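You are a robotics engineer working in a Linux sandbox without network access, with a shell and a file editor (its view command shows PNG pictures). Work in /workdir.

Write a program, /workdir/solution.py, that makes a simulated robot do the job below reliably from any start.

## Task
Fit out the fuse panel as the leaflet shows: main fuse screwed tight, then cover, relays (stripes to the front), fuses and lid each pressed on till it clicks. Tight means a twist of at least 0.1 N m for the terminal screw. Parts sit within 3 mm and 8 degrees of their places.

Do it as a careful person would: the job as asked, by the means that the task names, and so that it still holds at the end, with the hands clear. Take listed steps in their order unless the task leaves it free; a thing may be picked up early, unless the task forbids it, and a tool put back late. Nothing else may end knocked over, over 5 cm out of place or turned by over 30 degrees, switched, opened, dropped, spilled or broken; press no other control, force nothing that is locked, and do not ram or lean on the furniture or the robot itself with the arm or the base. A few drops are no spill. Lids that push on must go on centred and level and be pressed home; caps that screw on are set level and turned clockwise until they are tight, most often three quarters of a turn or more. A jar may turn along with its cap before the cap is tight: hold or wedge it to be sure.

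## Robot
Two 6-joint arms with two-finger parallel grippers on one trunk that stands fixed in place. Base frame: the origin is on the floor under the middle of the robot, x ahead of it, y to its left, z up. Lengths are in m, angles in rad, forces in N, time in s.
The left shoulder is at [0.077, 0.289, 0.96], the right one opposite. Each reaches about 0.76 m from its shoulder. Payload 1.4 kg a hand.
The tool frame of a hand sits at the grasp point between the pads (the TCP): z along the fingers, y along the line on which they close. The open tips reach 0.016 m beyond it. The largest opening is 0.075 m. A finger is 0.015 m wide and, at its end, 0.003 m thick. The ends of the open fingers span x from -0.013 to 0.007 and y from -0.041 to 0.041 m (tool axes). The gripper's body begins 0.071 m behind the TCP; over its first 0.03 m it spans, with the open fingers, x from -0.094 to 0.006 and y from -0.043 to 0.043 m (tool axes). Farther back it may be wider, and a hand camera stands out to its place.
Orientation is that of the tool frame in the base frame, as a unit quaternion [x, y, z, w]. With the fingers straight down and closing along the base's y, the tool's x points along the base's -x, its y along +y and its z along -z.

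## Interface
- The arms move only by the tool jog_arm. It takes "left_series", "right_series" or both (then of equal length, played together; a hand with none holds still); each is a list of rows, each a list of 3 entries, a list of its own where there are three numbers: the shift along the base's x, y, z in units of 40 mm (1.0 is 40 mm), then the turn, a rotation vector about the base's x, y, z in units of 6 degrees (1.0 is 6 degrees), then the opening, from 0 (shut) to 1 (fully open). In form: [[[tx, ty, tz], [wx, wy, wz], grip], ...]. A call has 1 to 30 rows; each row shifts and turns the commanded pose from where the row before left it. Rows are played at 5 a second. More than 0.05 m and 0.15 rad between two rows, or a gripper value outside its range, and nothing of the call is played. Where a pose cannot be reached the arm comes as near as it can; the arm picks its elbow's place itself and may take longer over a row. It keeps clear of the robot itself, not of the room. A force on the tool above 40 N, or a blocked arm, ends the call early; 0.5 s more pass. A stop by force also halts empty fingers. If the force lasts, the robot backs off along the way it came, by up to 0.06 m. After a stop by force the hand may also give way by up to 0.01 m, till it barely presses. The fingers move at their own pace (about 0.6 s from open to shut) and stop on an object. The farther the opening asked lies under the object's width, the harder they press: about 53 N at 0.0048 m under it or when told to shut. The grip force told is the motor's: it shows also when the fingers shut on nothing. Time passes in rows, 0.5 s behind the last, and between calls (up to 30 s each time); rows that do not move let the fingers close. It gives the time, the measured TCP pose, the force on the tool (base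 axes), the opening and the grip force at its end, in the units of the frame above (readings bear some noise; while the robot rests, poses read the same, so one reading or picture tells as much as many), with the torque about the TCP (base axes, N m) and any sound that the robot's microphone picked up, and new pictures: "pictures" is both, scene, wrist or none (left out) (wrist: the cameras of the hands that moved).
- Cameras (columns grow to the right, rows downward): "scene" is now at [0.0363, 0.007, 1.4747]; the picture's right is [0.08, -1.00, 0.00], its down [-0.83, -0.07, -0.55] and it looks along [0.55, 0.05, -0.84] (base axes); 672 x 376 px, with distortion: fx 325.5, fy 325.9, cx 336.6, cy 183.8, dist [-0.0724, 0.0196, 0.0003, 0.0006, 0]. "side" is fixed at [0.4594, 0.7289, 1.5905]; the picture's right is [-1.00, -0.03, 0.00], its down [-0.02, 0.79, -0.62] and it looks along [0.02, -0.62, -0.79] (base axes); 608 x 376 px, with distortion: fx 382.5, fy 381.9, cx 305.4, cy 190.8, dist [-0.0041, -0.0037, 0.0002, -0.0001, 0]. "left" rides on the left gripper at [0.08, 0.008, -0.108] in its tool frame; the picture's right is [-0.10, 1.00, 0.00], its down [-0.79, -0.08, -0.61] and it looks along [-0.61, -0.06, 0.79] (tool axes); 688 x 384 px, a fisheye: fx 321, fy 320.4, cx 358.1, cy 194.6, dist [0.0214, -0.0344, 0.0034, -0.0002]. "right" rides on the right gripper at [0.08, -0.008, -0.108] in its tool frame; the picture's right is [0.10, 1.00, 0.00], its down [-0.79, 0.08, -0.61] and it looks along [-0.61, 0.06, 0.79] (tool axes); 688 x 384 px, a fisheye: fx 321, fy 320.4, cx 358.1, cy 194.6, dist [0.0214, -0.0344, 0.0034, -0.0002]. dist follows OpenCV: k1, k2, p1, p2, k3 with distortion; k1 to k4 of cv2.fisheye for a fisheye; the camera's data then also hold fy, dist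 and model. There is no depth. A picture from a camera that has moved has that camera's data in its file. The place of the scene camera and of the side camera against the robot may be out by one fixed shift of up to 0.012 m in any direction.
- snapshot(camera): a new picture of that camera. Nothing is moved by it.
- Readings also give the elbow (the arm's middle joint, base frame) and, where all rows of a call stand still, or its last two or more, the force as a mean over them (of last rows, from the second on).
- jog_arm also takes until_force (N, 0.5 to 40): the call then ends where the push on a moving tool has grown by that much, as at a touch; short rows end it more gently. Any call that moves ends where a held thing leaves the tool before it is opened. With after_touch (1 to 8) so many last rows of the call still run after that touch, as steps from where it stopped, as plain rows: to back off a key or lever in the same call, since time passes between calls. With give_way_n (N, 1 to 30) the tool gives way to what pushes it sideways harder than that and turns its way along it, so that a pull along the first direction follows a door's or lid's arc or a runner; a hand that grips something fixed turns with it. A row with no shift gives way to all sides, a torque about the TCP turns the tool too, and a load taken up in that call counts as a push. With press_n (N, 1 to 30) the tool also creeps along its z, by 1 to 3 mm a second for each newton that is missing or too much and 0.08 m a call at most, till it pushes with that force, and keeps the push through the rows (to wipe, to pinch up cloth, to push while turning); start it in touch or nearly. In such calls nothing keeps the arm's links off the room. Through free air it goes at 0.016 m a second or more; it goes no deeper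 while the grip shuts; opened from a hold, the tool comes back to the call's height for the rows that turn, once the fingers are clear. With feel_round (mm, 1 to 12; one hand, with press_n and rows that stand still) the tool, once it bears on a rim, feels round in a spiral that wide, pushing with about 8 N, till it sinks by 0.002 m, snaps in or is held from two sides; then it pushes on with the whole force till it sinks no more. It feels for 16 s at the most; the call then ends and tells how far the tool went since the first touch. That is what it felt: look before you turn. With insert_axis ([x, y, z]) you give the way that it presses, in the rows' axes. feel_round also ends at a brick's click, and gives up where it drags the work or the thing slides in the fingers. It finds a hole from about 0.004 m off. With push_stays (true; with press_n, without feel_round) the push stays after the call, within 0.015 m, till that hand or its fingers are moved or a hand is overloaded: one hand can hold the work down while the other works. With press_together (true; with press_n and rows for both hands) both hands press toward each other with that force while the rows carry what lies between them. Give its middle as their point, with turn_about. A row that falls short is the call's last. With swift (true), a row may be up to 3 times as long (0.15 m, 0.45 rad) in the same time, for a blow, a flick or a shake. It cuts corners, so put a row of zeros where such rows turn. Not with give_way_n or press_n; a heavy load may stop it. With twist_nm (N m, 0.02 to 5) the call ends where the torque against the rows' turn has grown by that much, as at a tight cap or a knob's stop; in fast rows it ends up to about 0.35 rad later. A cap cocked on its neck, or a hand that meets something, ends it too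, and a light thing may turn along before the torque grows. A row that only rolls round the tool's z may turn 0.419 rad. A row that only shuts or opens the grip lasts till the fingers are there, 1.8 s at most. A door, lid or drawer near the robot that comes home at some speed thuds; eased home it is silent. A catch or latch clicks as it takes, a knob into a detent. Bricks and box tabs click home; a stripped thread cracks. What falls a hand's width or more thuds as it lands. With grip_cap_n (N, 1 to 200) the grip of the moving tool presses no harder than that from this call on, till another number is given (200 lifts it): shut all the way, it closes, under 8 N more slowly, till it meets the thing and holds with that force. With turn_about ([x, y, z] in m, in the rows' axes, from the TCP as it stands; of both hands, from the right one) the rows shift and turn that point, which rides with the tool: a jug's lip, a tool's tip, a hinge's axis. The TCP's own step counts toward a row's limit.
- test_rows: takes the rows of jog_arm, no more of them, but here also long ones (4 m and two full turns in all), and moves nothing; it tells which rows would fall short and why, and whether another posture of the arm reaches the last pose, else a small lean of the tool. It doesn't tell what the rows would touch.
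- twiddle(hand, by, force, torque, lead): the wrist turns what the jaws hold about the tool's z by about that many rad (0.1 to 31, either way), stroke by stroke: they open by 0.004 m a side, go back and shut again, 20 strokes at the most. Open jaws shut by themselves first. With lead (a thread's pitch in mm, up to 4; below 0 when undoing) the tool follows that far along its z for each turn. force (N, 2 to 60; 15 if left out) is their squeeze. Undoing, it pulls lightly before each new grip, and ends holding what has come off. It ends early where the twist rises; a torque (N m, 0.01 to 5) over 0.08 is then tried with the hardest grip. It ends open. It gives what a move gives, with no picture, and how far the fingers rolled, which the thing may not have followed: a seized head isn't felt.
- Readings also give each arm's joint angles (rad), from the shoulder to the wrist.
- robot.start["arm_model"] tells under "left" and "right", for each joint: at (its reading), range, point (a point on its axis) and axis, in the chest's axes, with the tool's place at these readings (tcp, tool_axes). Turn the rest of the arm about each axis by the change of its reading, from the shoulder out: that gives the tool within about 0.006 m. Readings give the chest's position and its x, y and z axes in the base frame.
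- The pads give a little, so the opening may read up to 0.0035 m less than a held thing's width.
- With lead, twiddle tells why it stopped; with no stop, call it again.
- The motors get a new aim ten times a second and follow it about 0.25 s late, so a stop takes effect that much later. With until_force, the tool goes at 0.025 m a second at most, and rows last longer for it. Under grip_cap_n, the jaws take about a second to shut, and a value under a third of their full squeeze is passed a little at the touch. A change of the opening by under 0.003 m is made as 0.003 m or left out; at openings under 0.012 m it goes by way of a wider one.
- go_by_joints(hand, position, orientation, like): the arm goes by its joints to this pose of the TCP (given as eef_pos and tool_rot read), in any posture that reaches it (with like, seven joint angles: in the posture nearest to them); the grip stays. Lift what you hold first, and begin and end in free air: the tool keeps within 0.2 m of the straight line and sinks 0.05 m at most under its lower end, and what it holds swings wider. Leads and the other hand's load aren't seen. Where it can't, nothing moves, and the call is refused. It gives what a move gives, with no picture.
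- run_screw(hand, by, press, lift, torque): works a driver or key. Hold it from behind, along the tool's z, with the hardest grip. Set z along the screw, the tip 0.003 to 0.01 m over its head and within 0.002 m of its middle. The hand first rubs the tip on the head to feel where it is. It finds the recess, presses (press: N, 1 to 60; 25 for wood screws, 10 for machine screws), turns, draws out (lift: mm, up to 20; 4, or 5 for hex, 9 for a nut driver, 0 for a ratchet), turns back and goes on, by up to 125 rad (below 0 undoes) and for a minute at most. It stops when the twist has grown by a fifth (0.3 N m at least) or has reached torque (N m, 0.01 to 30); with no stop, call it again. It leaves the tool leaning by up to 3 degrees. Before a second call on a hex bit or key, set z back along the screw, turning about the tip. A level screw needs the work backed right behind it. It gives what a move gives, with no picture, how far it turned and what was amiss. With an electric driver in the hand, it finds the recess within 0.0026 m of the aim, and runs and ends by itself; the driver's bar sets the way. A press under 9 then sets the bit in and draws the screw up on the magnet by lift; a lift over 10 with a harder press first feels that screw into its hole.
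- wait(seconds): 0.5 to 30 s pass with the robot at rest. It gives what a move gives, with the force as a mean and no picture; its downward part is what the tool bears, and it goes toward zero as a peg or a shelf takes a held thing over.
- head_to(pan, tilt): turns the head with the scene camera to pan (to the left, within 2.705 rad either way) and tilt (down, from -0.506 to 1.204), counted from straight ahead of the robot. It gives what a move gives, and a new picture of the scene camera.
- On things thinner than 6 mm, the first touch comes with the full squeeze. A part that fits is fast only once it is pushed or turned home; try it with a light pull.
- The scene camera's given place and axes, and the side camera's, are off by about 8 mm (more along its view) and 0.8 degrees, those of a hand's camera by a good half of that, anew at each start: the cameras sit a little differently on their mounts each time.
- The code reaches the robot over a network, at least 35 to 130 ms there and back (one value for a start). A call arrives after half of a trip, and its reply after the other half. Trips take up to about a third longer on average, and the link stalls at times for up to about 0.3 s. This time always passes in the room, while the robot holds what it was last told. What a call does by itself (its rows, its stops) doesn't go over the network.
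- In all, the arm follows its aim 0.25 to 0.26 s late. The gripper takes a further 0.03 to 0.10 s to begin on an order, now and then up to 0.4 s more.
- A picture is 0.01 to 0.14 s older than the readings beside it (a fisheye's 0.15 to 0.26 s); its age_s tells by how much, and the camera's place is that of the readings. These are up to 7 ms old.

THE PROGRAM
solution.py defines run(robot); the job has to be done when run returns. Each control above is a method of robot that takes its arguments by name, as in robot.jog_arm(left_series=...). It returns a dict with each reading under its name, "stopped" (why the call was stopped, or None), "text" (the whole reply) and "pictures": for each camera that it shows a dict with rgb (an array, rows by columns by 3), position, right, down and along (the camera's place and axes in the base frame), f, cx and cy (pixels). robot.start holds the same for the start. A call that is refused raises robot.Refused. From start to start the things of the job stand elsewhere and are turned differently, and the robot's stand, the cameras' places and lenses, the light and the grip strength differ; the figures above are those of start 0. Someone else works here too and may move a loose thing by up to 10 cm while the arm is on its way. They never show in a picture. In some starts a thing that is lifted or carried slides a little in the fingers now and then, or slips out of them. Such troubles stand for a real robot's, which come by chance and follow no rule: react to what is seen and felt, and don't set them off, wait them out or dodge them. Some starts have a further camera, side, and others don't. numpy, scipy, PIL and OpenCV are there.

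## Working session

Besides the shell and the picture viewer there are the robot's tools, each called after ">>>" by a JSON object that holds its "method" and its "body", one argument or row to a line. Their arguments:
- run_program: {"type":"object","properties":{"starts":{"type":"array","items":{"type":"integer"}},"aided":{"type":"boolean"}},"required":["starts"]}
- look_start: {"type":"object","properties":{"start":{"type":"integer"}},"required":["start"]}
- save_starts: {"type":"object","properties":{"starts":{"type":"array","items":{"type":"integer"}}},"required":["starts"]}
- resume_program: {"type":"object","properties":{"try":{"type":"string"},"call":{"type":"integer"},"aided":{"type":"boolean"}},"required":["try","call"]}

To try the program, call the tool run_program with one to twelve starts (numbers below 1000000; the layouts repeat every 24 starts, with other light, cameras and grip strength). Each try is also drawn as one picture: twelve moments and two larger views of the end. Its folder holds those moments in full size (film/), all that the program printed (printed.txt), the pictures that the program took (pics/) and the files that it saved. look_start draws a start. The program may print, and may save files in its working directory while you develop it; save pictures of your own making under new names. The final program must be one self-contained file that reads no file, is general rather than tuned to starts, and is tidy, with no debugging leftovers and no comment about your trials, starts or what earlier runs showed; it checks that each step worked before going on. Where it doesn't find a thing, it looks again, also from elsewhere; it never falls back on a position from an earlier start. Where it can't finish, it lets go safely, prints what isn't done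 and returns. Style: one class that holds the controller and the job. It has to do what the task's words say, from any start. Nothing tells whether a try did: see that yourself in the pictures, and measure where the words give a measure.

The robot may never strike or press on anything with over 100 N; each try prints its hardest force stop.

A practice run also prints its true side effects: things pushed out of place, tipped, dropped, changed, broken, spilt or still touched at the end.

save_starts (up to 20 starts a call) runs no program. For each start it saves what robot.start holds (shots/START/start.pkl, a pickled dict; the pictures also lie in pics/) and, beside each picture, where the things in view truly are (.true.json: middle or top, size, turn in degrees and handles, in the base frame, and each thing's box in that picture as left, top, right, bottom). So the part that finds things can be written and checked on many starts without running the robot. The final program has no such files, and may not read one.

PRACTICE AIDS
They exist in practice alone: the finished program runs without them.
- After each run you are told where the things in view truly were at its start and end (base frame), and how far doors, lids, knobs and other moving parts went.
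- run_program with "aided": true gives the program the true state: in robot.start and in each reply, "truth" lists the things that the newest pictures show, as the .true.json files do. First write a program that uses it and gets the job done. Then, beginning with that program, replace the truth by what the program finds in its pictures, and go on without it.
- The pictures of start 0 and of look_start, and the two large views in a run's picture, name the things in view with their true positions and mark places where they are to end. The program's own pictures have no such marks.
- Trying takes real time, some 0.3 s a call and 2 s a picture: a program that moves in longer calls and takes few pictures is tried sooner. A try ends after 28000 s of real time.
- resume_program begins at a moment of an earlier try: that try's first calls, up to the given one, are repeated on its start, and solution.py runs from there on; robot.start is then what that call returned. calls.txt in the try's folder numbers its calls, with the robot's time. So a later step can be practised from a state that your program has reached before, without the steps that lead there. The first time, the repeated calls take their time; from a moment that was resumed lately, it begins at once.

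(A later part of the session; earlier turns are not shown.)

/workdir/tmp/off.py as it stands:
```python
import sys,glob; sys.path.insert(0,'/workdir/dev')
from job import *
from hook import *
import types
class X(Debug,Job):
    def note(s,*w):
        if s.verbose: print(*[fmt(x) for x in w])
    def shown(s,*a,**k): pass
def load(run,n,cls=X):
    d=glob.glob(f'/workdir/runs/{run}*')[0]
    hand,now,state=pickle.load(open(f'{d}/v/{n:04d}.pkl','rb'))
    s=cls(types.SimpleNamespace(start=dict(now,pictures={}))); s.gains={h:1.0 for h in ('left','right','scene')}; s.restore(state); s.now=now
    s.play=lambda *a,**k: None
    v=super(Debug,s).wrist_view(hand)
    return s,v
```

>>> {"method": "run_program", "body": {
  "starts": [84,85,86,87]
}}

```text
start 84: the program ran to its end; ended at 987 s after 443 calls; force stops 0; side effects: none; picture: runs/072_start84/film.png
truly, at the start (base frame, m): main fuse middle [0.66, -0.14, 0.763], turned 114.0 degrees; green fuse middle [0.451, 0.378, 0.771], turned -91.0 degrees; yellow fuse middle [0.404, 0.415, 0.771], turned -91.0 degrees; red fuse middle [0.401, 0.307, 0.771], turned -91.0 degrees; orange fuse middle [0.45, 0.342, 0.771], turned -91.0 degrees; blue fuse middle [0.403, 0.379, 0.771], turned -91.0 degrees; orange fuse middle [0.452, 0.414, 0.771], turned -91.0 degrees; yellow fuse middle [0.449, 0.306, 0.771], turned -91.0 degrees; green fuse middle [0.402, 0.343, 0.771], turned -91.0 degrees; blue relay middle [0.51, -0.221, 0.773], turned 174.0 degrees; white relay middle [0.465, -0.156, 0.773], turned -96.0 degrees; white relay middle [0.516, -0.162, 0.773], turned -96.0 degrees; brown relay middle [0.458, -0.216, 0.773], turned -6.0 degrees; terminal cover middle [0.606, -0.333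, 0.755], turned -110.0 degrees; fuse panel lid middle [0.621, 0.352, 0.772], turned -74.0 degrees; fuse holder middle [0.426, 0.361, 0.753], turned -91.0 degrees
truly, at the end (base frame, m): main fuse middle [0.565, -0.053, 0.787], turned 90.0 degrees; green fuse middle [0.589, 0.172, 0.775], turned -90.0 degrees; yellow fuse middle [0.541, 0.11, 0.775], turned -90.0 degrees; red fuse middle [0.589, 0.11, 0.775], turned -90.0 degrees; orange fuse middle [0.541, 0.141, 0.775], turned -90.0 degrees; blue fuse middle [0.541, 0.172, 0.775], turned -90.0 degrees; orange fuse middle [0.589, 0.079, 0.775], turned -90.0 degrees; yellow fuse middle [0.589, 0.141, 0.775], turned -90.0 degrees; green fuse middle [0.541, 0.079, 0.775], turned -90.0 degrees; blue relay middle [0.589, 0.036, 0.778], turned -90.0 degrees; white relay middle [0.541, 0.036, 0.778], turned -90.0 degrees; white relay middle [0.589, -0.01, 0.778], turned -90.0 degrees; brown relay middle [0.541, -0.01, 0.778], turned -90.0 degrees; terminal cover middle [0.565, -0.053, 0.785], turned -90.0 degrees; fuse panel lid middle [0.565, 0.06, 0.794], turned -90.0 degrees; fuse holder middle [0.426, 0.361, 0.753], turned -91.0 degrees
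a blue relay: the relay 01 does not go into its place
The fuse panel is fitted out.

start 85: the program ran to its end; ended at 871 s after 297 calls; force stops 0; side effects: relay is still touched; picture: runs/072_start85/film.png
truly, at the start (base frame, m): main fuse middle [0.69, -0.259, 0.763], turned -82.0 degrees; green fuse middle [0.496, 0.209, 0.771], turned -65.0 degrees; yellow fuse middle [0.437, 0.221, 0.771], turned -65.0 degrees; red fuse middle [0.483, 0.123, 0.771], turned -65.0 degrees; orange fuse middle [0.511, 0.176, 0.771], turned -65.0 degrees; blue fuse middle [0.452, 0.188, 0.771], turned -65.0 degrees; orange fuse middle [0.48, 0.241, 0.771], turned -65.0 degrees; yellow fuse middle [0.526, 0.144, 0.771], turned -65.0 degrees; green fuse middle [0.468, 0.156, 0.771], turned -65.0 degrees; blue relay middle [0.458, -0.254, 0.773], turned -177.0 degrees; white relay middle [0.403, -0.197, 0.773], turned -87.0 degrees; white relay middle [0.455, -0.194, 0.773], turned -87.0 degrees; brown relay middle [0.406, -0.256, 0.773], turned 3.0 degrees; terminal cover middle [0.652, -0.426, 0.755], turned -122.0 degrees; fuse panel lid middle [0.642, 0.277, 0.772], turned -89.0 degrees; relay holder middle [0.43, -0.225, 0.753], turned -87.0 degrees
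truly, at the end (base frame, m): main fuse middle [0.565, -0.153, 0.787], turned -90.0 degrees; green fuse middle [0.496, 0.209, 0.771], turned -65.0 degrees; yellow fuse middle [0.437, 0.221, 0.771], turned -65.0 degrees; red fuse middle [0.483, 0.123, 0.771], turned -65.0 degrees; orange fuse middle [0.511, 0.176, 0.771], turned -65.0 degrees; blue fuse middle [0.452, 0.188, 0.771], turned -65.0 degrees; orange fuse middle [0.48, 0.241, 0.771], turned -65.0 degrees; yellow fuse middle [0.526, 0.144, 0.771], turned -65.0 degrees; green fuse middle [0.468, 0.156, 0.771], turned -65.0 degrees; blue relay middle [0.259, 0.475, 0.942], turned -90.0 degrees; white relay middle [0.403, -0.195, 0.773], turned -86.0 degrees; white relay middle [0.479, -0.091, 0.758], turned 90.0 degrees; brown relay middle [0.407, -0.255, 0.773], turned 4.0 degrees; terminal cover middle [0.565, -0.153, 0.785], turned -90.0 degrees; fuse panel lid middle [0.642, 0.277, 0.772], turned -89.0 degrees; stubby screwdriver middle [0.563, -0.481, 0.794], turned -99.0 degrees
a blue relay: the relay 01 did not click
a blue relay: the fingers did not shut on the relay 01
a blue relay: the relay 01 is lost
a blue relay: the relay 01 is lost
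a blue relay: the relay 01 is lost
a blue relay: the relay 01 is lost
a blue relay: the relay 01 is lost
Not done: a blue relay, a white relay, a white relay, a brown relay, a green fuse, a yellow fuse, a red fuse, a orange fuse, a blue fuse, a orange fuse, a yellow fuse, a green fuse, the lid

start 86: the program ran to its end; ended at 551 s after 196 calls; force stops 0; side effects: none; picture: runs/072_start86/film.png
truly, at the start (base frame, m): main fuse middle [0.62, -0.152, 0.763], turned -102.0 degrees; green fuse middle [0.475, 0.329, 0.771], turned -68.0 degrees; yellow fuse middle [0.417, 0.344, 0.771], turned -68.0 degrees; red fuse middle [0.458, 0.244, 0.771], turned -68.0 degrees; orange fuse middle [0.489, 0.295, 0.771], turned -68.0 degrees; blue fuse middle [0.431, 0.31, 0.771], turned -68.0 degrees; orange fuse middle [0.462, 0.362, 0.771], turned -68.0 degrees; yellow fuse middle [0.503, 0.262, 0.771], turned -68.0 degrees; green fuse middle [0.445, 0.277, 0.771], turned -68.0 degrees; blue relay middle [0.449, -0.191, 0.773], turned 175.0 degrees; white relay middle [0.402, -0.127, 0.773], turned -95.0 degrees; white relay middle [0.454, -0.131, 0.773], turned -95.0 degrees; brown relay middle [0.397, -0.186, 0.773], turned -5.0 degrees; terminal cover middle [0.744, -0.316, 0.755], turned -5.0 degrees; fuse panel lid middle [0.635, 0.351, 0.772], turned -81.0 degrees; relay holder middle [0.426, -0.159, 0.753], turned -95.0 degrees
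truly, at the end (base frame, m): main fuse middle [0.565, -0.053, 0.787], turned -90.0 degrees; green fuse middle [0.475, 0.329, 0.771], turned -68.0 degrees; yellow fuse middle [0.417, 0.344, 0.771], turned -68.0 degrees; red fuse middle [0.458, 0.244, 0.771], turned -68.0 degrees; orange fuse middle [0.489, 0.295, 0.771], turned -68.0 degrees; blue fuse middle [0.431, 0.31, 0.771], turned -68.0 degrees; orange fuse middle [0.462, 0.362, 0.771], turned -68.0 degrees; yellow fuse middle [0.503, 0.262, 0.771], turned -68.0 degrees; green fuse middle [0.445, 0.277, 0.771], turned -68.0 degrees; blue relay middle [0.449, -0.191, 0.773], turned 175.0 degrees; white relay middle [0.402, -0.127, 0.773], turned -95.0 degrees; white relay middle [0.454, -0.131, 0.773], turned -95.0 degrees; brown relay middle [0.397, -0.186, 0.773], turned -5.0 degrees; terminal cover middle [0.744, -0.316, 0.755], turned -5.0 degrees; fuse panel lid middle [0.635, 0.351, 0.772], turned -81.0 degrees; stubby screwdriver middle [0.475, -0.315, 0.794], turned -69.0 degrees
the cover: no grasp takes the cover to its place
the cover: no grasp takes the cover to its place
the cover: no grasp takes the cover to its place
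the cover: no grasp takes the cover to its place
the cover: no grasp takes the cover to its place
the cover: no grasp takes the cover to its place
the cover: no grasp takes the cover to its place
Not done: the cover, a blue relay, a white relay, a white relay, a brown relay, a green fuse, a yellow fuse, a red fuse, a orange fuse, a blue fuse, a orange fuse, a yellow fuse, a green fuse, the lid

start 87: the program ran to its end; ended at 972 s after 403 calls; force stops 0; side effects: none; picture: runs/072_start87/film.png
truly, at the start (base frame, m): main fuse middle [0.613, -0.171, 0.763], turned -93.0 degrees; green fuse middle [0.484, 0.313, 0.771], turned -101.0 degrees; yellow fuse middle [0.443, 0.357, 0.771], turned -101.0 degrees; red fuse middle [0.423, 0.251, 0.771], turned -101.0 degrees; orange fuse middle [0.477, 0.277, 0.771], turned -101.0 degrees; blue fuse middle [0.437, 0.322, 0.771], turned -101.0 degrees; orange fuse middle [0.49, 0.348, 0.771], turned -101.0 degrees; yellow fuse middle [0.471, 0.242, 0.771], turned -101.0 degrees; green fuse middle [0.43, 0.286, 0.771], turned -101.0 degrees; blue relay middle [0.458, -0.213, 0.773], turned 174.0 degrees; white relay middle [0.413, -0.148, 0.773], turned -96.0 degrees; white relay middle [0.465, -0.154, 0.773], turned -96.0 degrees; brown relay middle [0.406, -0.207, 0.773], turned -6.0 degrees; terminal cover middle [0.758, -0.28, 0.755], turned -55.0 degrees; fuse panel lid middle [0.626, 0.397, 0.772], turned -82.0 degrees; stubby screwdriver middle [0.466, -0.346, 0.794], turned -87.0 degrees
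truly, at the end (base frame, m): main fuse middle [0.565, -0.053, 0.787], turned -90.0 degrees; green fuse middle [0.589, 0.172, 0.775], turned -90.0 degrees; yellow fuse middle [0.541, 0.11, 0.775], turned -90.0 degrees; red fuse middle [0.589, 0.11, 0.775], turned -90.0 degrees; orange fuse middle [0.541, 0.141, 0.775], turned -90.0 degrees; blue fuse middle [0.541, 0.172, 0.775], turned -90.0 degrees; orange fuse middle [0.589, 0.079, 0.775], turned -90.0 degrees; yellow fuse middle [0.589, 0.141, 0.775], turned -90.0 degrees; green fuse middle [0.541, 0.079, 0.775], turned -90.0 degrees; blue relay middle [0.589, 0.036, 0.779], turned -90.0 degrees; white relay middle [0.541, 0.036, 0.778], turned -90.0 degrees; white relay middle [0.589, -0.01, 0.778], turned -90.0 degrees; brown relay middle [0.541, -0.01, 0.778], turned -90.0 degrees; terminal cover middle [0.565, -0.053, 0.785], turned -90.0 degrees; fuse panel lid middle [0.565, 0.06, 0.794], turned -90.0 degrees; stubby screwdriver middle [0.464, -0.346, 0.794], turned -65.0 degrees
a blue relay: the relay rack does not show where it should
The fuse panel is fitted out.
```

```bash
cd /workdir && ls runs/072_start85 runs/072_start85/pics | head -30; wc -l runs/072_start8*/calls.txt; tail -50 runs/072_start85/calls.txt | cut -c1-220
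```

```text
runs/072_start85:
calls.txt
film
film.png
pics
printed.txt
solution.py

runs/072_start85/pics:
000_left.json
000_left.png
000_right.json
000_right.png
000_scene.json
000_scene.png
000_side.json
000_side.png
003_scene.json
003_scene.png
004_right.json
004_right.png
005_right.json
005_right.png
006_left.json
006_left.png
008_left.json
008_left.png
009_right.json
009_right.png
011_right.json
  443 runs/072_start84/calls.txt
  297 runs/072_start85/calls.txt
  196 runs/072_start86/calls.txt
  403 runs/072_start87/calls.txt
 1339 total
248 624.4 s jog_arm
249 625.6 s head_to
250 632.0 s jog_arm
251 633.4 s jog_arm
252 636.5 s jog_arm
253 637.5 s jog_arm
254 638.7 s jog_arm
255 640.4 s jog_arm
256 645.4 s jog_arm
257 646.5 s head_to
258 652.2 s jog_arm
259 658.0 s jog_arm
260 664.3 s jog_arm
261 673.3 s jog_arm
262 677.0 s jog_arm
263 682.8 s jog_arm
264 690.0 s jog_arm
265 691.1 s head_to
266 697.0 s jog_arm
267 702.8 s jog_arm
268 708.7 s jog_arm
269 717.3 s jog_arm
270 720.5 s jog_arm
271 726.2 s jog_arm
272 733.5 s jog_arm
273 734.7 s head_to
274 740.3 s jog_arm
275 745.3 s jog_arm
276 751.2 s jog_arm
277 759.5 s jog_arm
278 762.7 s jog_arm
279 768.3 s jog_arm
280 775.0 s jog_arm
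281 778.0 s jog_arm
282 779.2 s head_to
283 785.0 s jog_arm
284 790.5 s jog_arm
285 796.4 s jog_arm
286 804.6 s jog_arm
287 807.9 s jog_arm
288 813.8 s jog_arm
289 821.3 s jog_arm
290 822.4 s head_to
291 828.2 s jog_arm
292 833.8 s jog_arm
293 840.3 s jog_arm
294 850.7 s jog_arm
295 854.1 s jog_arm
296 862.2 s jog_arm
297 870.5 s jog_arm
```

View /workdir/runs/072_start85/film.png

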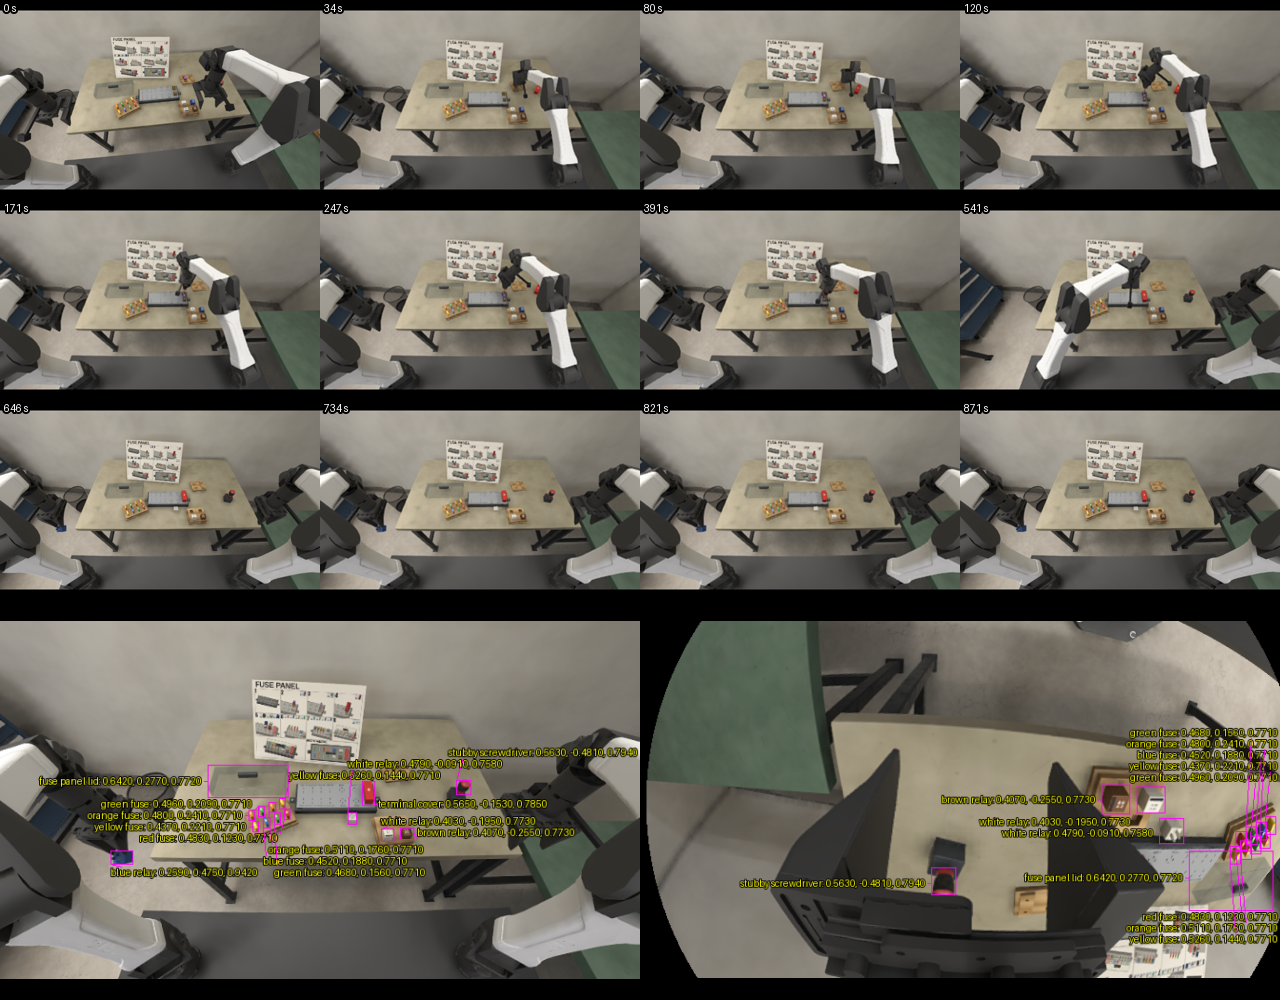

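View /workdir/runs/072_start86/film.png

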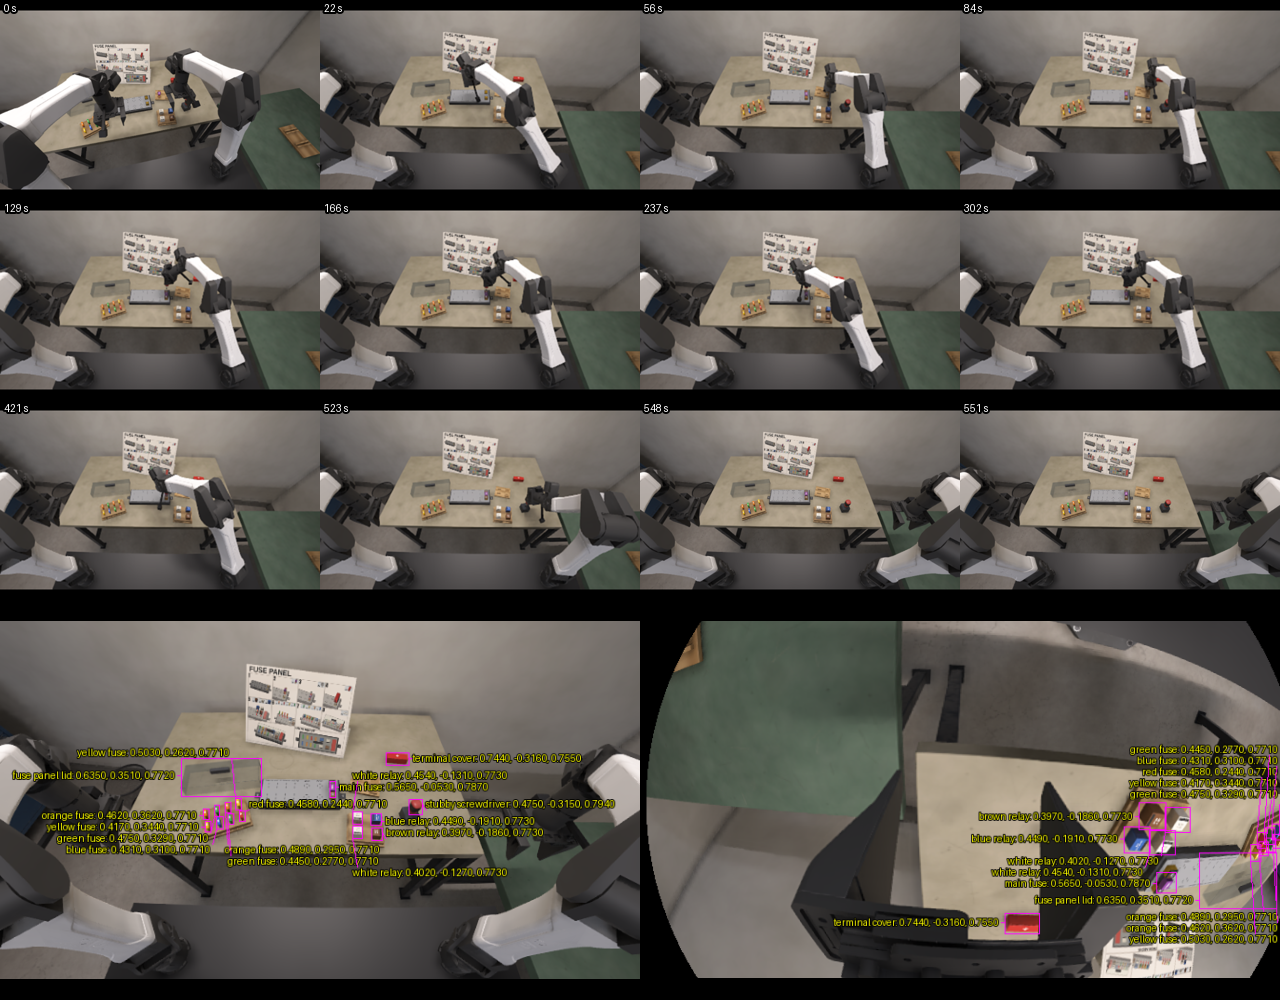

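```bash
cd /workdir && sed -n 195,258p runs/072_start85/calls.txt | tr '\n' ';'; echo; ls runs/072_start85/pics | grep png | awk -F_ '$1>=190 && $1<=262' | tr '\n' ' '; cat runs/072_start85/pics/009_right.json; cat tmp/dry.py
```

```text
195 510.9 s jog_arm;196 512.3 s jog_arm;197 513.6 s jog_arm;198 516.1 s jog_arm;199 519.8 s jog_arm;200 526.0 s jog_arm;201 530.1 s jog_arm;202 535.3 s jog_arm;203 538.3 s jog_arm;204 540.5 s jog_arm;205 545.1 s jog_arm;206 547.6 s jog_arm;207 550.8 s jog_arm;208 552.4 s jog_arm;209 553.5 s jog_arm;210 554.7 s jog_arm;211 559.5 s jog_arm;212 562.7 s jog_arm;213 566.9 s jog_arm;214 570.2 s jog_arm;215 571.4 s jog_arm;216 572.7 s jog_arm;217 573.9 s jog_arm;218 575.2 s jog_arm;219 576.4 s jog_arm;220 577.6 s jog_arm;221 578.9 s jog_arm;222 579.7 s jog_arm;223 583.0 s jog_arm;224 584.3 s jog_arm;225 585.5 s jog_arm;226 586.8 s jog_arm;227 588.0 s jog_arm;228 589.3 s jog_arm;229 590.5 s jog_arm;230 591.7 s jog_arm;231 593.3 s jog_arm;232 594.1 s jog_arm;233 595.0 s jog_arm;234 597.5 s jog_arm;235 598.8 s jog_arm;236 600.6 s jog_arm;237 604.9 s jog_arm;238 606.2 s jog_arm;239 607.4 s jog_arm;240 608.9 s jog_arm;241 610.2 s jog_arm;242 611.4 s jog_arm;243 612.6 s jog_arm;244 613.9 s jog_arm;245 615.3 s jog_arm;246 616.6 s jog_arm;247 618.2 s jog_arm;248 624.4 s jog_arm;249 625.6 s head_to;250 632.0 s jog_arm;251 633.4 s jog_arm;252 636.5 s jog_arm;253 637.5 s jog_arm;254 638.7 s jog_arm;255 640.4 s jog_arm;256 645.4 s jog_arm;257 646.5 s head_to;258 652.2 s jog_arm;
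191_right.png 193_right.png 196_right.png 198_right.png 200_right.png 203_right.png 205_right.png 207_right.png 217_right.png 218_right.png 219_right.png 220_right.png 225_right.png 226_right.png 227_right.png 231_right.png 232_right.png 233_right.png 242_right.png 244_left.png 245_left.png 246_left.png 247_left.png 248_left.png 250_left.png 251_left.png 252_left.png 256_left.png 257_left.png 258_left.png {"position": [0.4075, -0.0981, 0.9867], "right": [-0.2684, 0.9629, -0.0272], "down": [0.4982, 0.1629, 0.8517], "along": [0.8244, 0.215, -0.5235], "f": 321.0, "cx": 358.1, "cy": 194.6, "fy": 320.4, "dist": [0.0214, -0.0344, 0.0034, -0.0002], "model": "fisheye", "age_s": 0.226}from off import *
import sys,time
L=pickle.load(open('layouts.pkl','rb'))
def mean_pose(T,word,z,dyaw=90,off=(0,0)):
    t=[t for t in T if word(t['name'])]
    return t
def setup(n):
    st=pickle.load(open(f'../shots/{n}/start.pkl','rb')); s=X(SimpleNamespace(start=st)); s.verbose=False
    s.errors={h:np.zeros(18) for h in SIDE}; s.learnt=set(SIDE)
    T=L[n]['truth']; at=L[n]['at']
    def one(name): return next((t for t in T if t['name']==name),None)
    fs=np.mean([t['centre'][:2] for t in T if t['name'].endswith(' fuse') and t['name']!='main fuse'],0)-at['fuse rack'][:2,3]
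    rs=np.mean([t['centre'][:2] for t in T if t['name'].endswith('relay')],0)-at['relay rack'][:2,3]
    ms=np.array(one('main fuse')['centre'][:2])-at['tray'][:2,3]
    for k,a in at.items():
        o={'fuse rack':fs,'relay rack':rs,'lid':fs,'screwdriver':rs}.get(k,(fs+rs+ms)/3)
        s.things['stand' if k=='screwdriver' else k].at=flat(*o)@a
    miss=[]
    for name,key in (('cover','terminal cover'),('lid','fuse panel lid'),('stand','stubby screwdriver'),('tray','main fuse')):
        t=one(key)
        if t: s.things[name].at=flat(*t['centre'][:2],TABLE,wrap((t['yaw']+90+(16.7 if name=='stand' else 0))*DEG,np.pi))
    if n==18: s.things['panel'].at=flat(0.51,0.02,PLATE); s.things['leaflet'].at=flat(0.73,0,TABLE); s.things['stand'].at=flat(0.45,-0.38,TABLE)
    if n==21: s.things['panel'].at=flat(0.465,-0.02,PLATE); s.things['leaflet'].at=flat(0.70,0,TABLE)
    if n in (15,21,23): s.things['lid'].at=flat(s.things['panel'].at[0,3]+0.09,s.things['panel'].at[1,3]+0.34,TABLE)
    if n in (14,15): s.things['leaflet'].at=flat(0.235)@s.things['panel'].at@flat(z=-0.03)
    for t in s.things.values(): t.found=True
    return s,miss
def topview(s,hands=(),k=0.55):
    im=np.full((int(700*k),int(1200*k),3),235,np.uint8)
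    def px(P): P=np.atleast_2d(P); return np.round(np.c_[(0.6-P[:,1])*1000*k,(0.95-P[:,0])*1000*k]).astype(np.int32)
    for h in SIDE:
        for r in (0.5,0.6,0.7): cv2.circle(im,tuple(px(arm_base(h))[0].tolist()),int(r*1000*k),(200,200,200),1)
    for pose,c in s.obstacles():
        cv2.polylines(im,[cv2.convexHull(px(carry(pose,np.array(np.meshgrid(*c.T)).reshape(3,-1).T)))],True,(0,0,0),1)
    for T,o,col in hands:
        for p in px(carry(T,hand_points(o)[0])): cv2.circle(im,tuple(p.tolist()),1,col,-1)
    return im
if __name__=='__main__':
  for n in map(int,sys.argv[1:]) if len(sys.argv)>1 else range(24):
    s,miss=setup(n); out=[]; t0=time.time()
    def fetch(name,seats):
        seats=[s.pose('panel')@x for x in seats]; p=s.plan(name,s.pose(name),seats); tag=''
        if not p:
            q=s.plan_stopover(name,seats)
            if q: s.attach(name,q.holder,q.seat); p=s.plan(name,s.pose(name),seats); tag=f'*[{q.tilt/DEG:.0f},{q.skew/DEG:.0f},m{q.margin:.2f},{q.seat[0,3]:.2f},{q.seat[1,3]:.2f}]'
        out.append(f'{name[0]}{tag}{p.hand[0].upper()}{p.tilt/DEG:.0f}'+(f'(m{mm:.2f})' if (mm:=min(p.margin,s.reachable(p.hand,p.seat@p.hold)))<0.16 else '') if p else f'!!{name}({len(list(s.grasps(name,s.pose(name))))})')
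        s.attach(name,'panel',p.seat if p else seats[0]); s.things[name].fast=True
    s.click_in=fetch
    fetch("main fuse", [flat(0, -113 * MM, 14.3 * MM, yaw) for yaw in (0, np.pi)])
    for k,post in enumerate(POSTS): fetch(f'screw {k}',[raised(post, THREAD) @ flat(yaw=yaw * DEG) for yaw in range(0, 360, 15)])
    s.things['stand'].found=True
    s.pick=lambda name,p: out.append(f'D{p.hand[0].upper()}{p.tilt/DEG:.0f}:'+'/'.join(f'{np.ptp(s.stroke_room(p.hand,inverse(p.grasp),post))/DEG:.0f}' for post in POSTS)) or 1/0
    try: s.fetch_driver()
    except ZeroDivisionError: pass
    except Trouble: out.append('!!driver')
    for k,(label,f) in enumerate(s.steps()):
        if k>=7: f()
    print(n,' '.join(out),miss,f'{time.time()-t0:.0f}s',flush=True)
```

```bash
cd /workdir && ls runs/072_start85/pics | grep png | awk -F_ '$1>=225' | tr '\n' ' '; cat > tmp/sheet.py <<'E'
import sys,glob,cv2,numpy as np
run,lo,hi=sys.argv[1],int(sys.argv[2]),int(sys.argv[3]); cols=int(sys.argv[4]) if len(sys.argv)>4 else 3
fs=[f for f in sorted(glob.glob(f'/workdir/runs/{run}/pics/*.png')) if lo<=int(f.split('/')[-1].split('_')[0])<=hi]
ims=[]
for f in fs:
    im=cv2.resize(cv2.imread(f),(688,384)); cv2.putText(im,f.split('/')[-1][:-4],(5,20),0,0.7,(0,255,255),2); ims.append(im)
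while len(ims)%cols: ims.append(np.zeros_like(ims[0]))
cv2.imwrite(sys.argv[5] if len(sys.argv)>5 else '/workdir/tmp/a.png',np.vstack([np.hstack(ims[i:i+cols]) for i in range(0,len(ims),cols)]))
E
python tmp/sheet.py 072_start85 225 258 3
```

```text
225_right.png 226_right.png 227_right.png 231_right.png 232_right.png 233_right.png 242_right.png 244_left.png 245_left.png 246_left.png 247_left.png 248_left.png 250_left.png 251_left.png 252_left.png 256_left.png 257_left.png 258_left.png 268_left.png 279_left.png 282_left.png 296_scene.png 297_right.png 298_right.png 304_scene.png 305_right.png 306_right.png 307_right.png 308_right.png 309_right.png 310_right.png 313_scene.png 314_right.png 315_right.png 316_right.png 317_right.png 318_right.png 319_right.png 322_scene.png 323_right.png 324_right.png 325_right.png 326_right.png 327_right.png 328_right.png 332_scene.png 333_right.png 334_right.png 335_right.png 336_right.png 337_right.png 338_right.png 341_scene.png 342_right.png 343_right.png 344_right.png 345_right.png 346_right.png 347_right.png 
```

View /workdir/tmp/a.png

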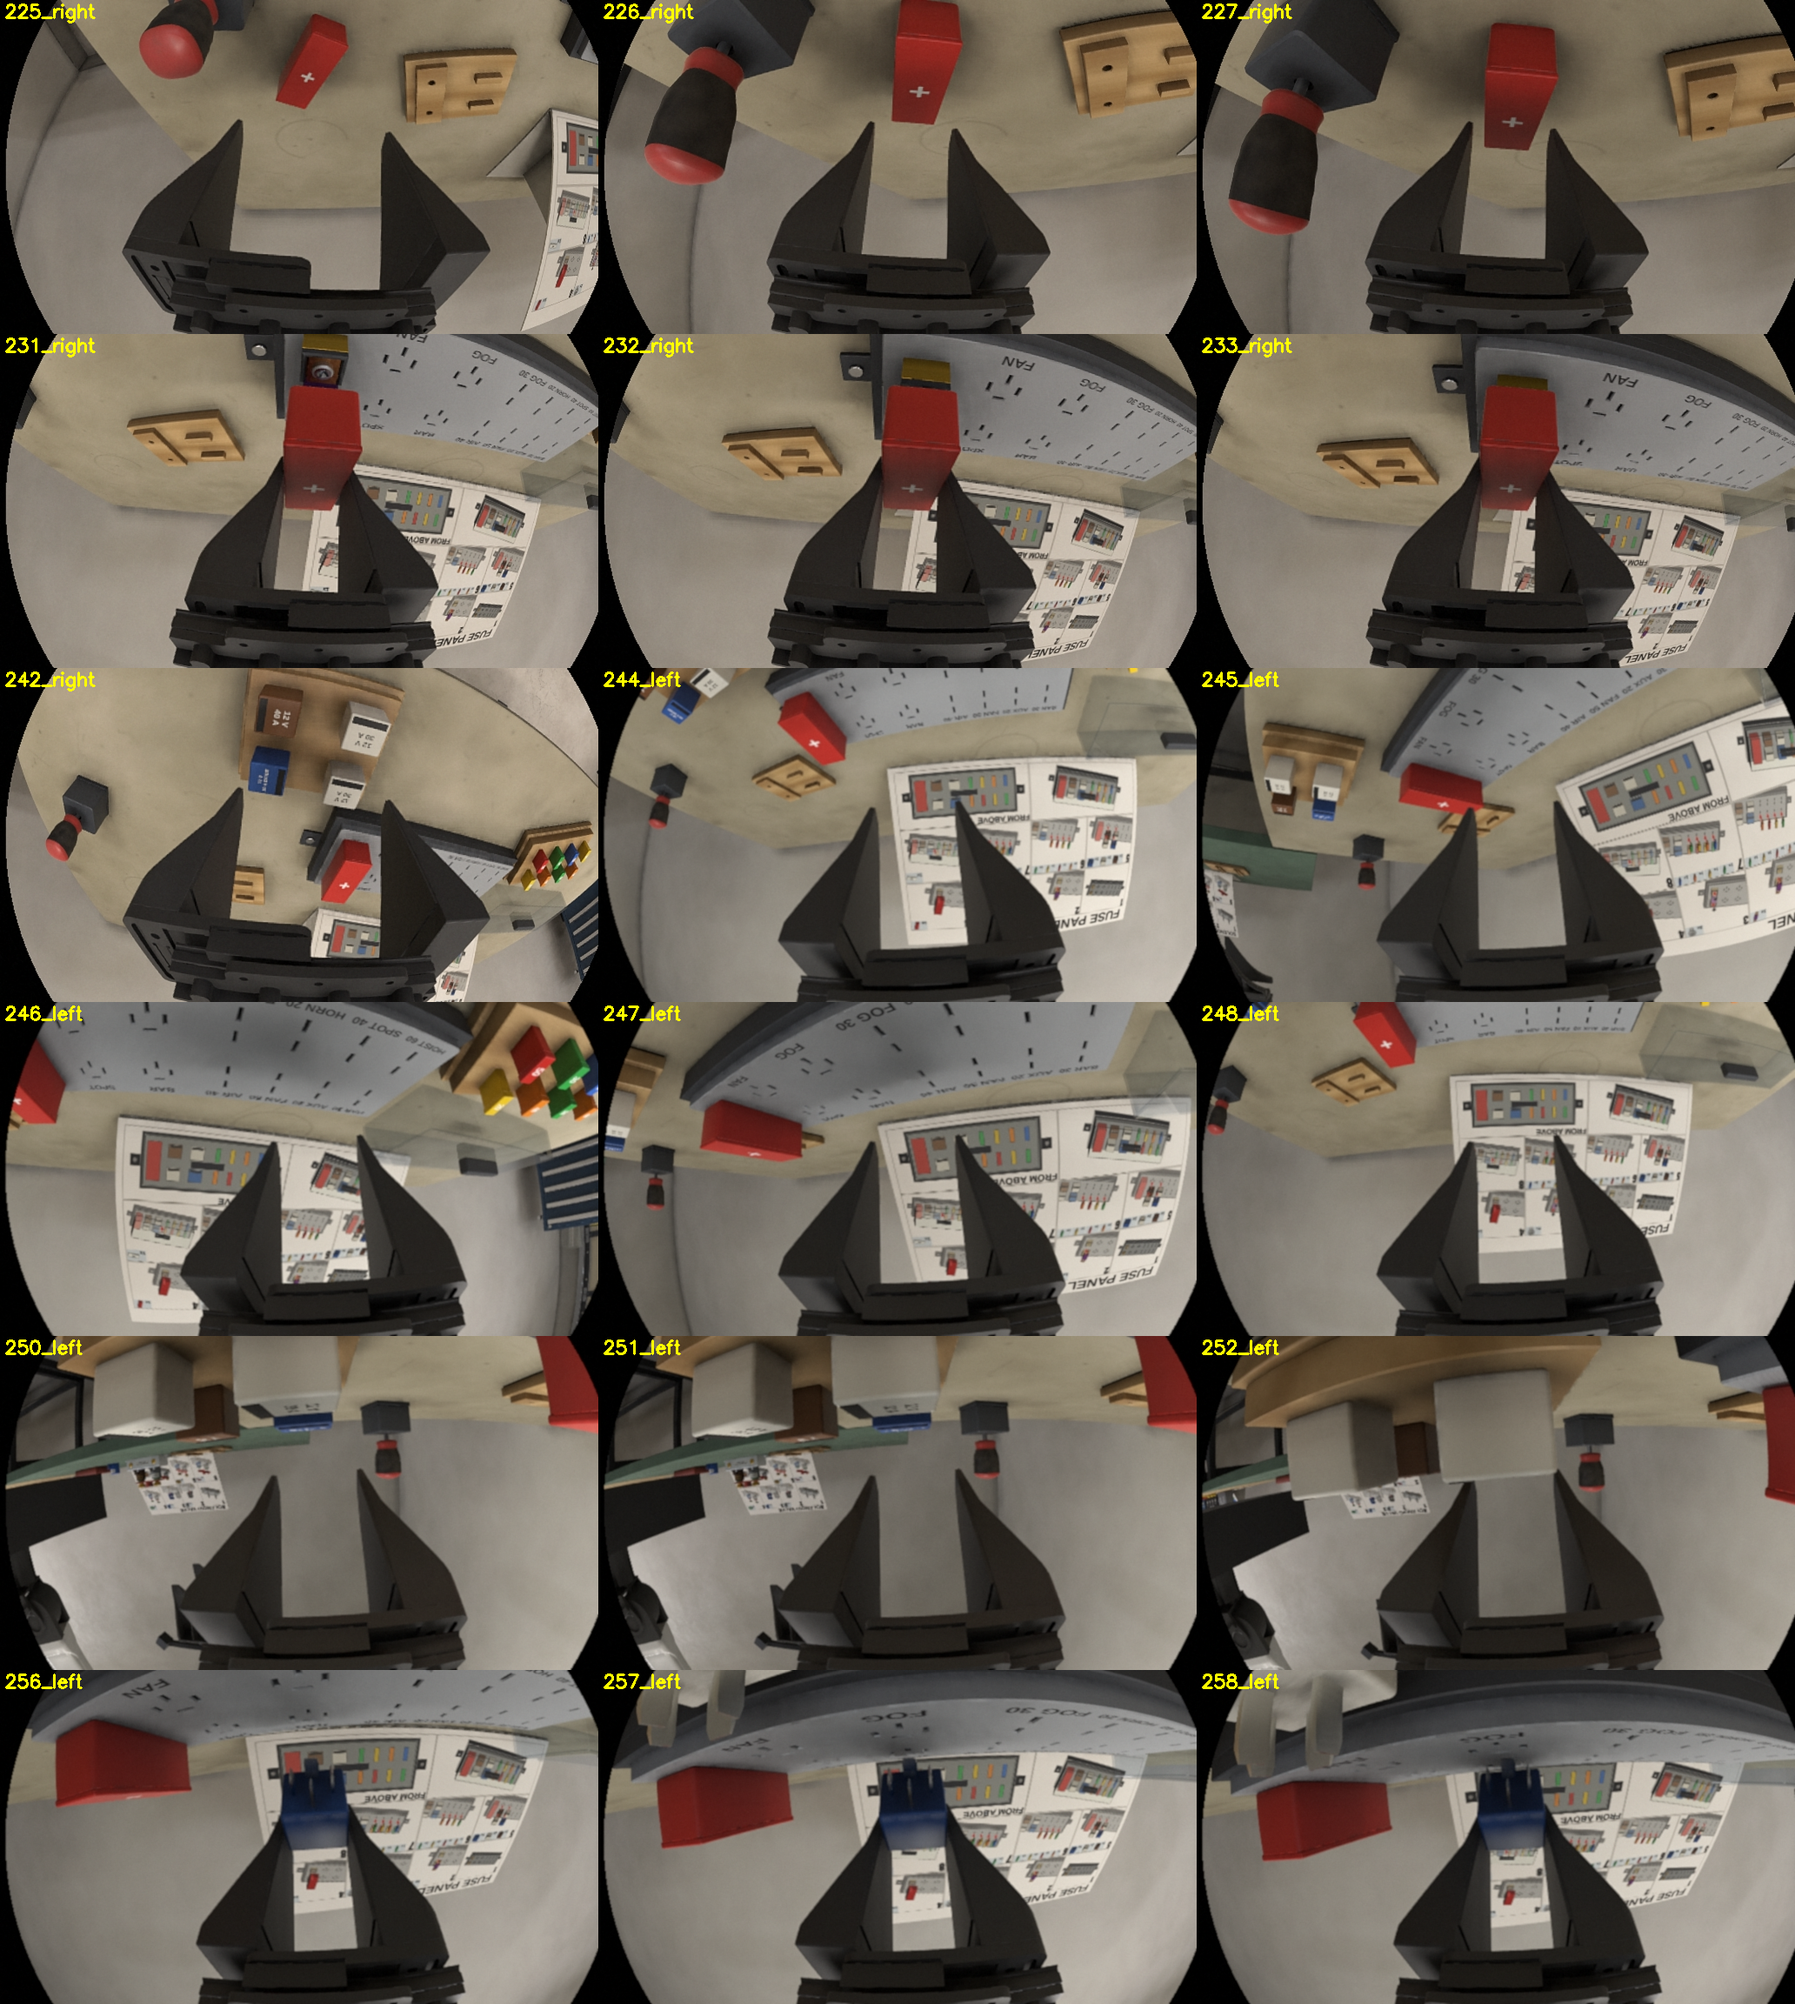

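```bash
cd /workdir && for s in 84 87; do ls runs/072_start$s/pics | grep png | awk -F_ '$1>=190 && $1<=380' | sed 's/.png//' | tr '\n' ' '; echo; done; cd tmp; timeout 250 python dry.py 12 13 14 15
```

```text
191_right 193_right 196_right 198_right 200_right 202_right 205_right 207_right 209_right 211_right 214_right 216_right 218_right 226_right 227_right 233_right 234_right 236_right 237_right 241_right 242_right 243_right 248_right 253_right 254_right 255_right 259_right 260_right 261_right 270_right 271_right 272_right 276_right 277_right 278_right 279_right 281_right 282_right 283_right 284_right 286_right 287_right 288_right 289_right 290_right 291_right 292_right 296_right 297_right 298_right 299_right 300_right 301_right 305_right 306_right 311_right 312_right 313_right 320_right 321_right 325_right 327_right 328_right 335_right 336_right 340_right 341_right 342_right 349_right 351_right 355_right 356_right 357_right 365_left 366_left 367_left 369_left 370_left 371_left 372_left 376_left 377_left 378_left 
190_right 192_right 195_right 197_right 199_right 202_right 204_right 206_right 214_right 215_right 216_right 217_right 221_right 222_right 224_right 229_right 233_right 234_right 235_right 240_right 241_right 242_right 248_right 250_left 251_left 253_left 254_left 255_left 256_left 257_left 260_scene 261_right 263_left 264_left 265_left 266_left 271_left 272_left 273_left 274_left 281_right 283_right 287_right 288_right 289_right 296_right 297_right 301_right 303_right 304_right 311_right 312_right 316_right 317_right 318_right 327_left 328_left 329_left 333_left 334_left 335_left 342_left 343_left 348_left 349_left 350_left 356_left 357_left 361_left 362_left 363_left 369_left 371_left 375_left 376_left 377_left 378_left 379_left 
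12 mR40 sR40 sR50 DR45:112/128 cR35 rR63 rR40 rR35 rR30 fL25 fL25 fL25 fL30 fL15 fL15 fL15 fL20 lL30 [] 18s
13 mR40 sR40 sR50 DR35:120/128 cR35 rL63 rR30 rR25 rR20 fL35 fL35 fL40 fL45 fL20 fL25 fL30 fL35 lL45 [] 17s
14 mR30 sR35 sR30 DR45:112/128 c*[58,-50,m0.08,0.54,-0.42]R30 rL53 rR40 rL30 rR30 fL25 fL25 fL30 fL30 fL15 fL15 fL20 fL20 lL30 [] 18s
15 mR30 sR30 sR30 DR45:112/128 c*[59,-10,m0.47,0.59,-0.34]R30 rL61 rR40 rL35 rR30 fL25 fL25 fL30 fL30 fL15 fL15 fL20 fL20 lL40 [] 20s
```

```bash
cd /workdir && python tmp/sheet.py 072_start85 258 305 3; python tmp/sheet.py 072_start84 248 306 5 tmp/b.png; python -c "
import cv2
im=cv2.imread('/workdir/tmp/b.png'); cv2.imwrite('/workdir/tmp/b.png',cv2.resize(im,None,fx=0.55,fy=0.55,interpolation=cv2.INTER_AREA))"
```

```text
(no output)
```

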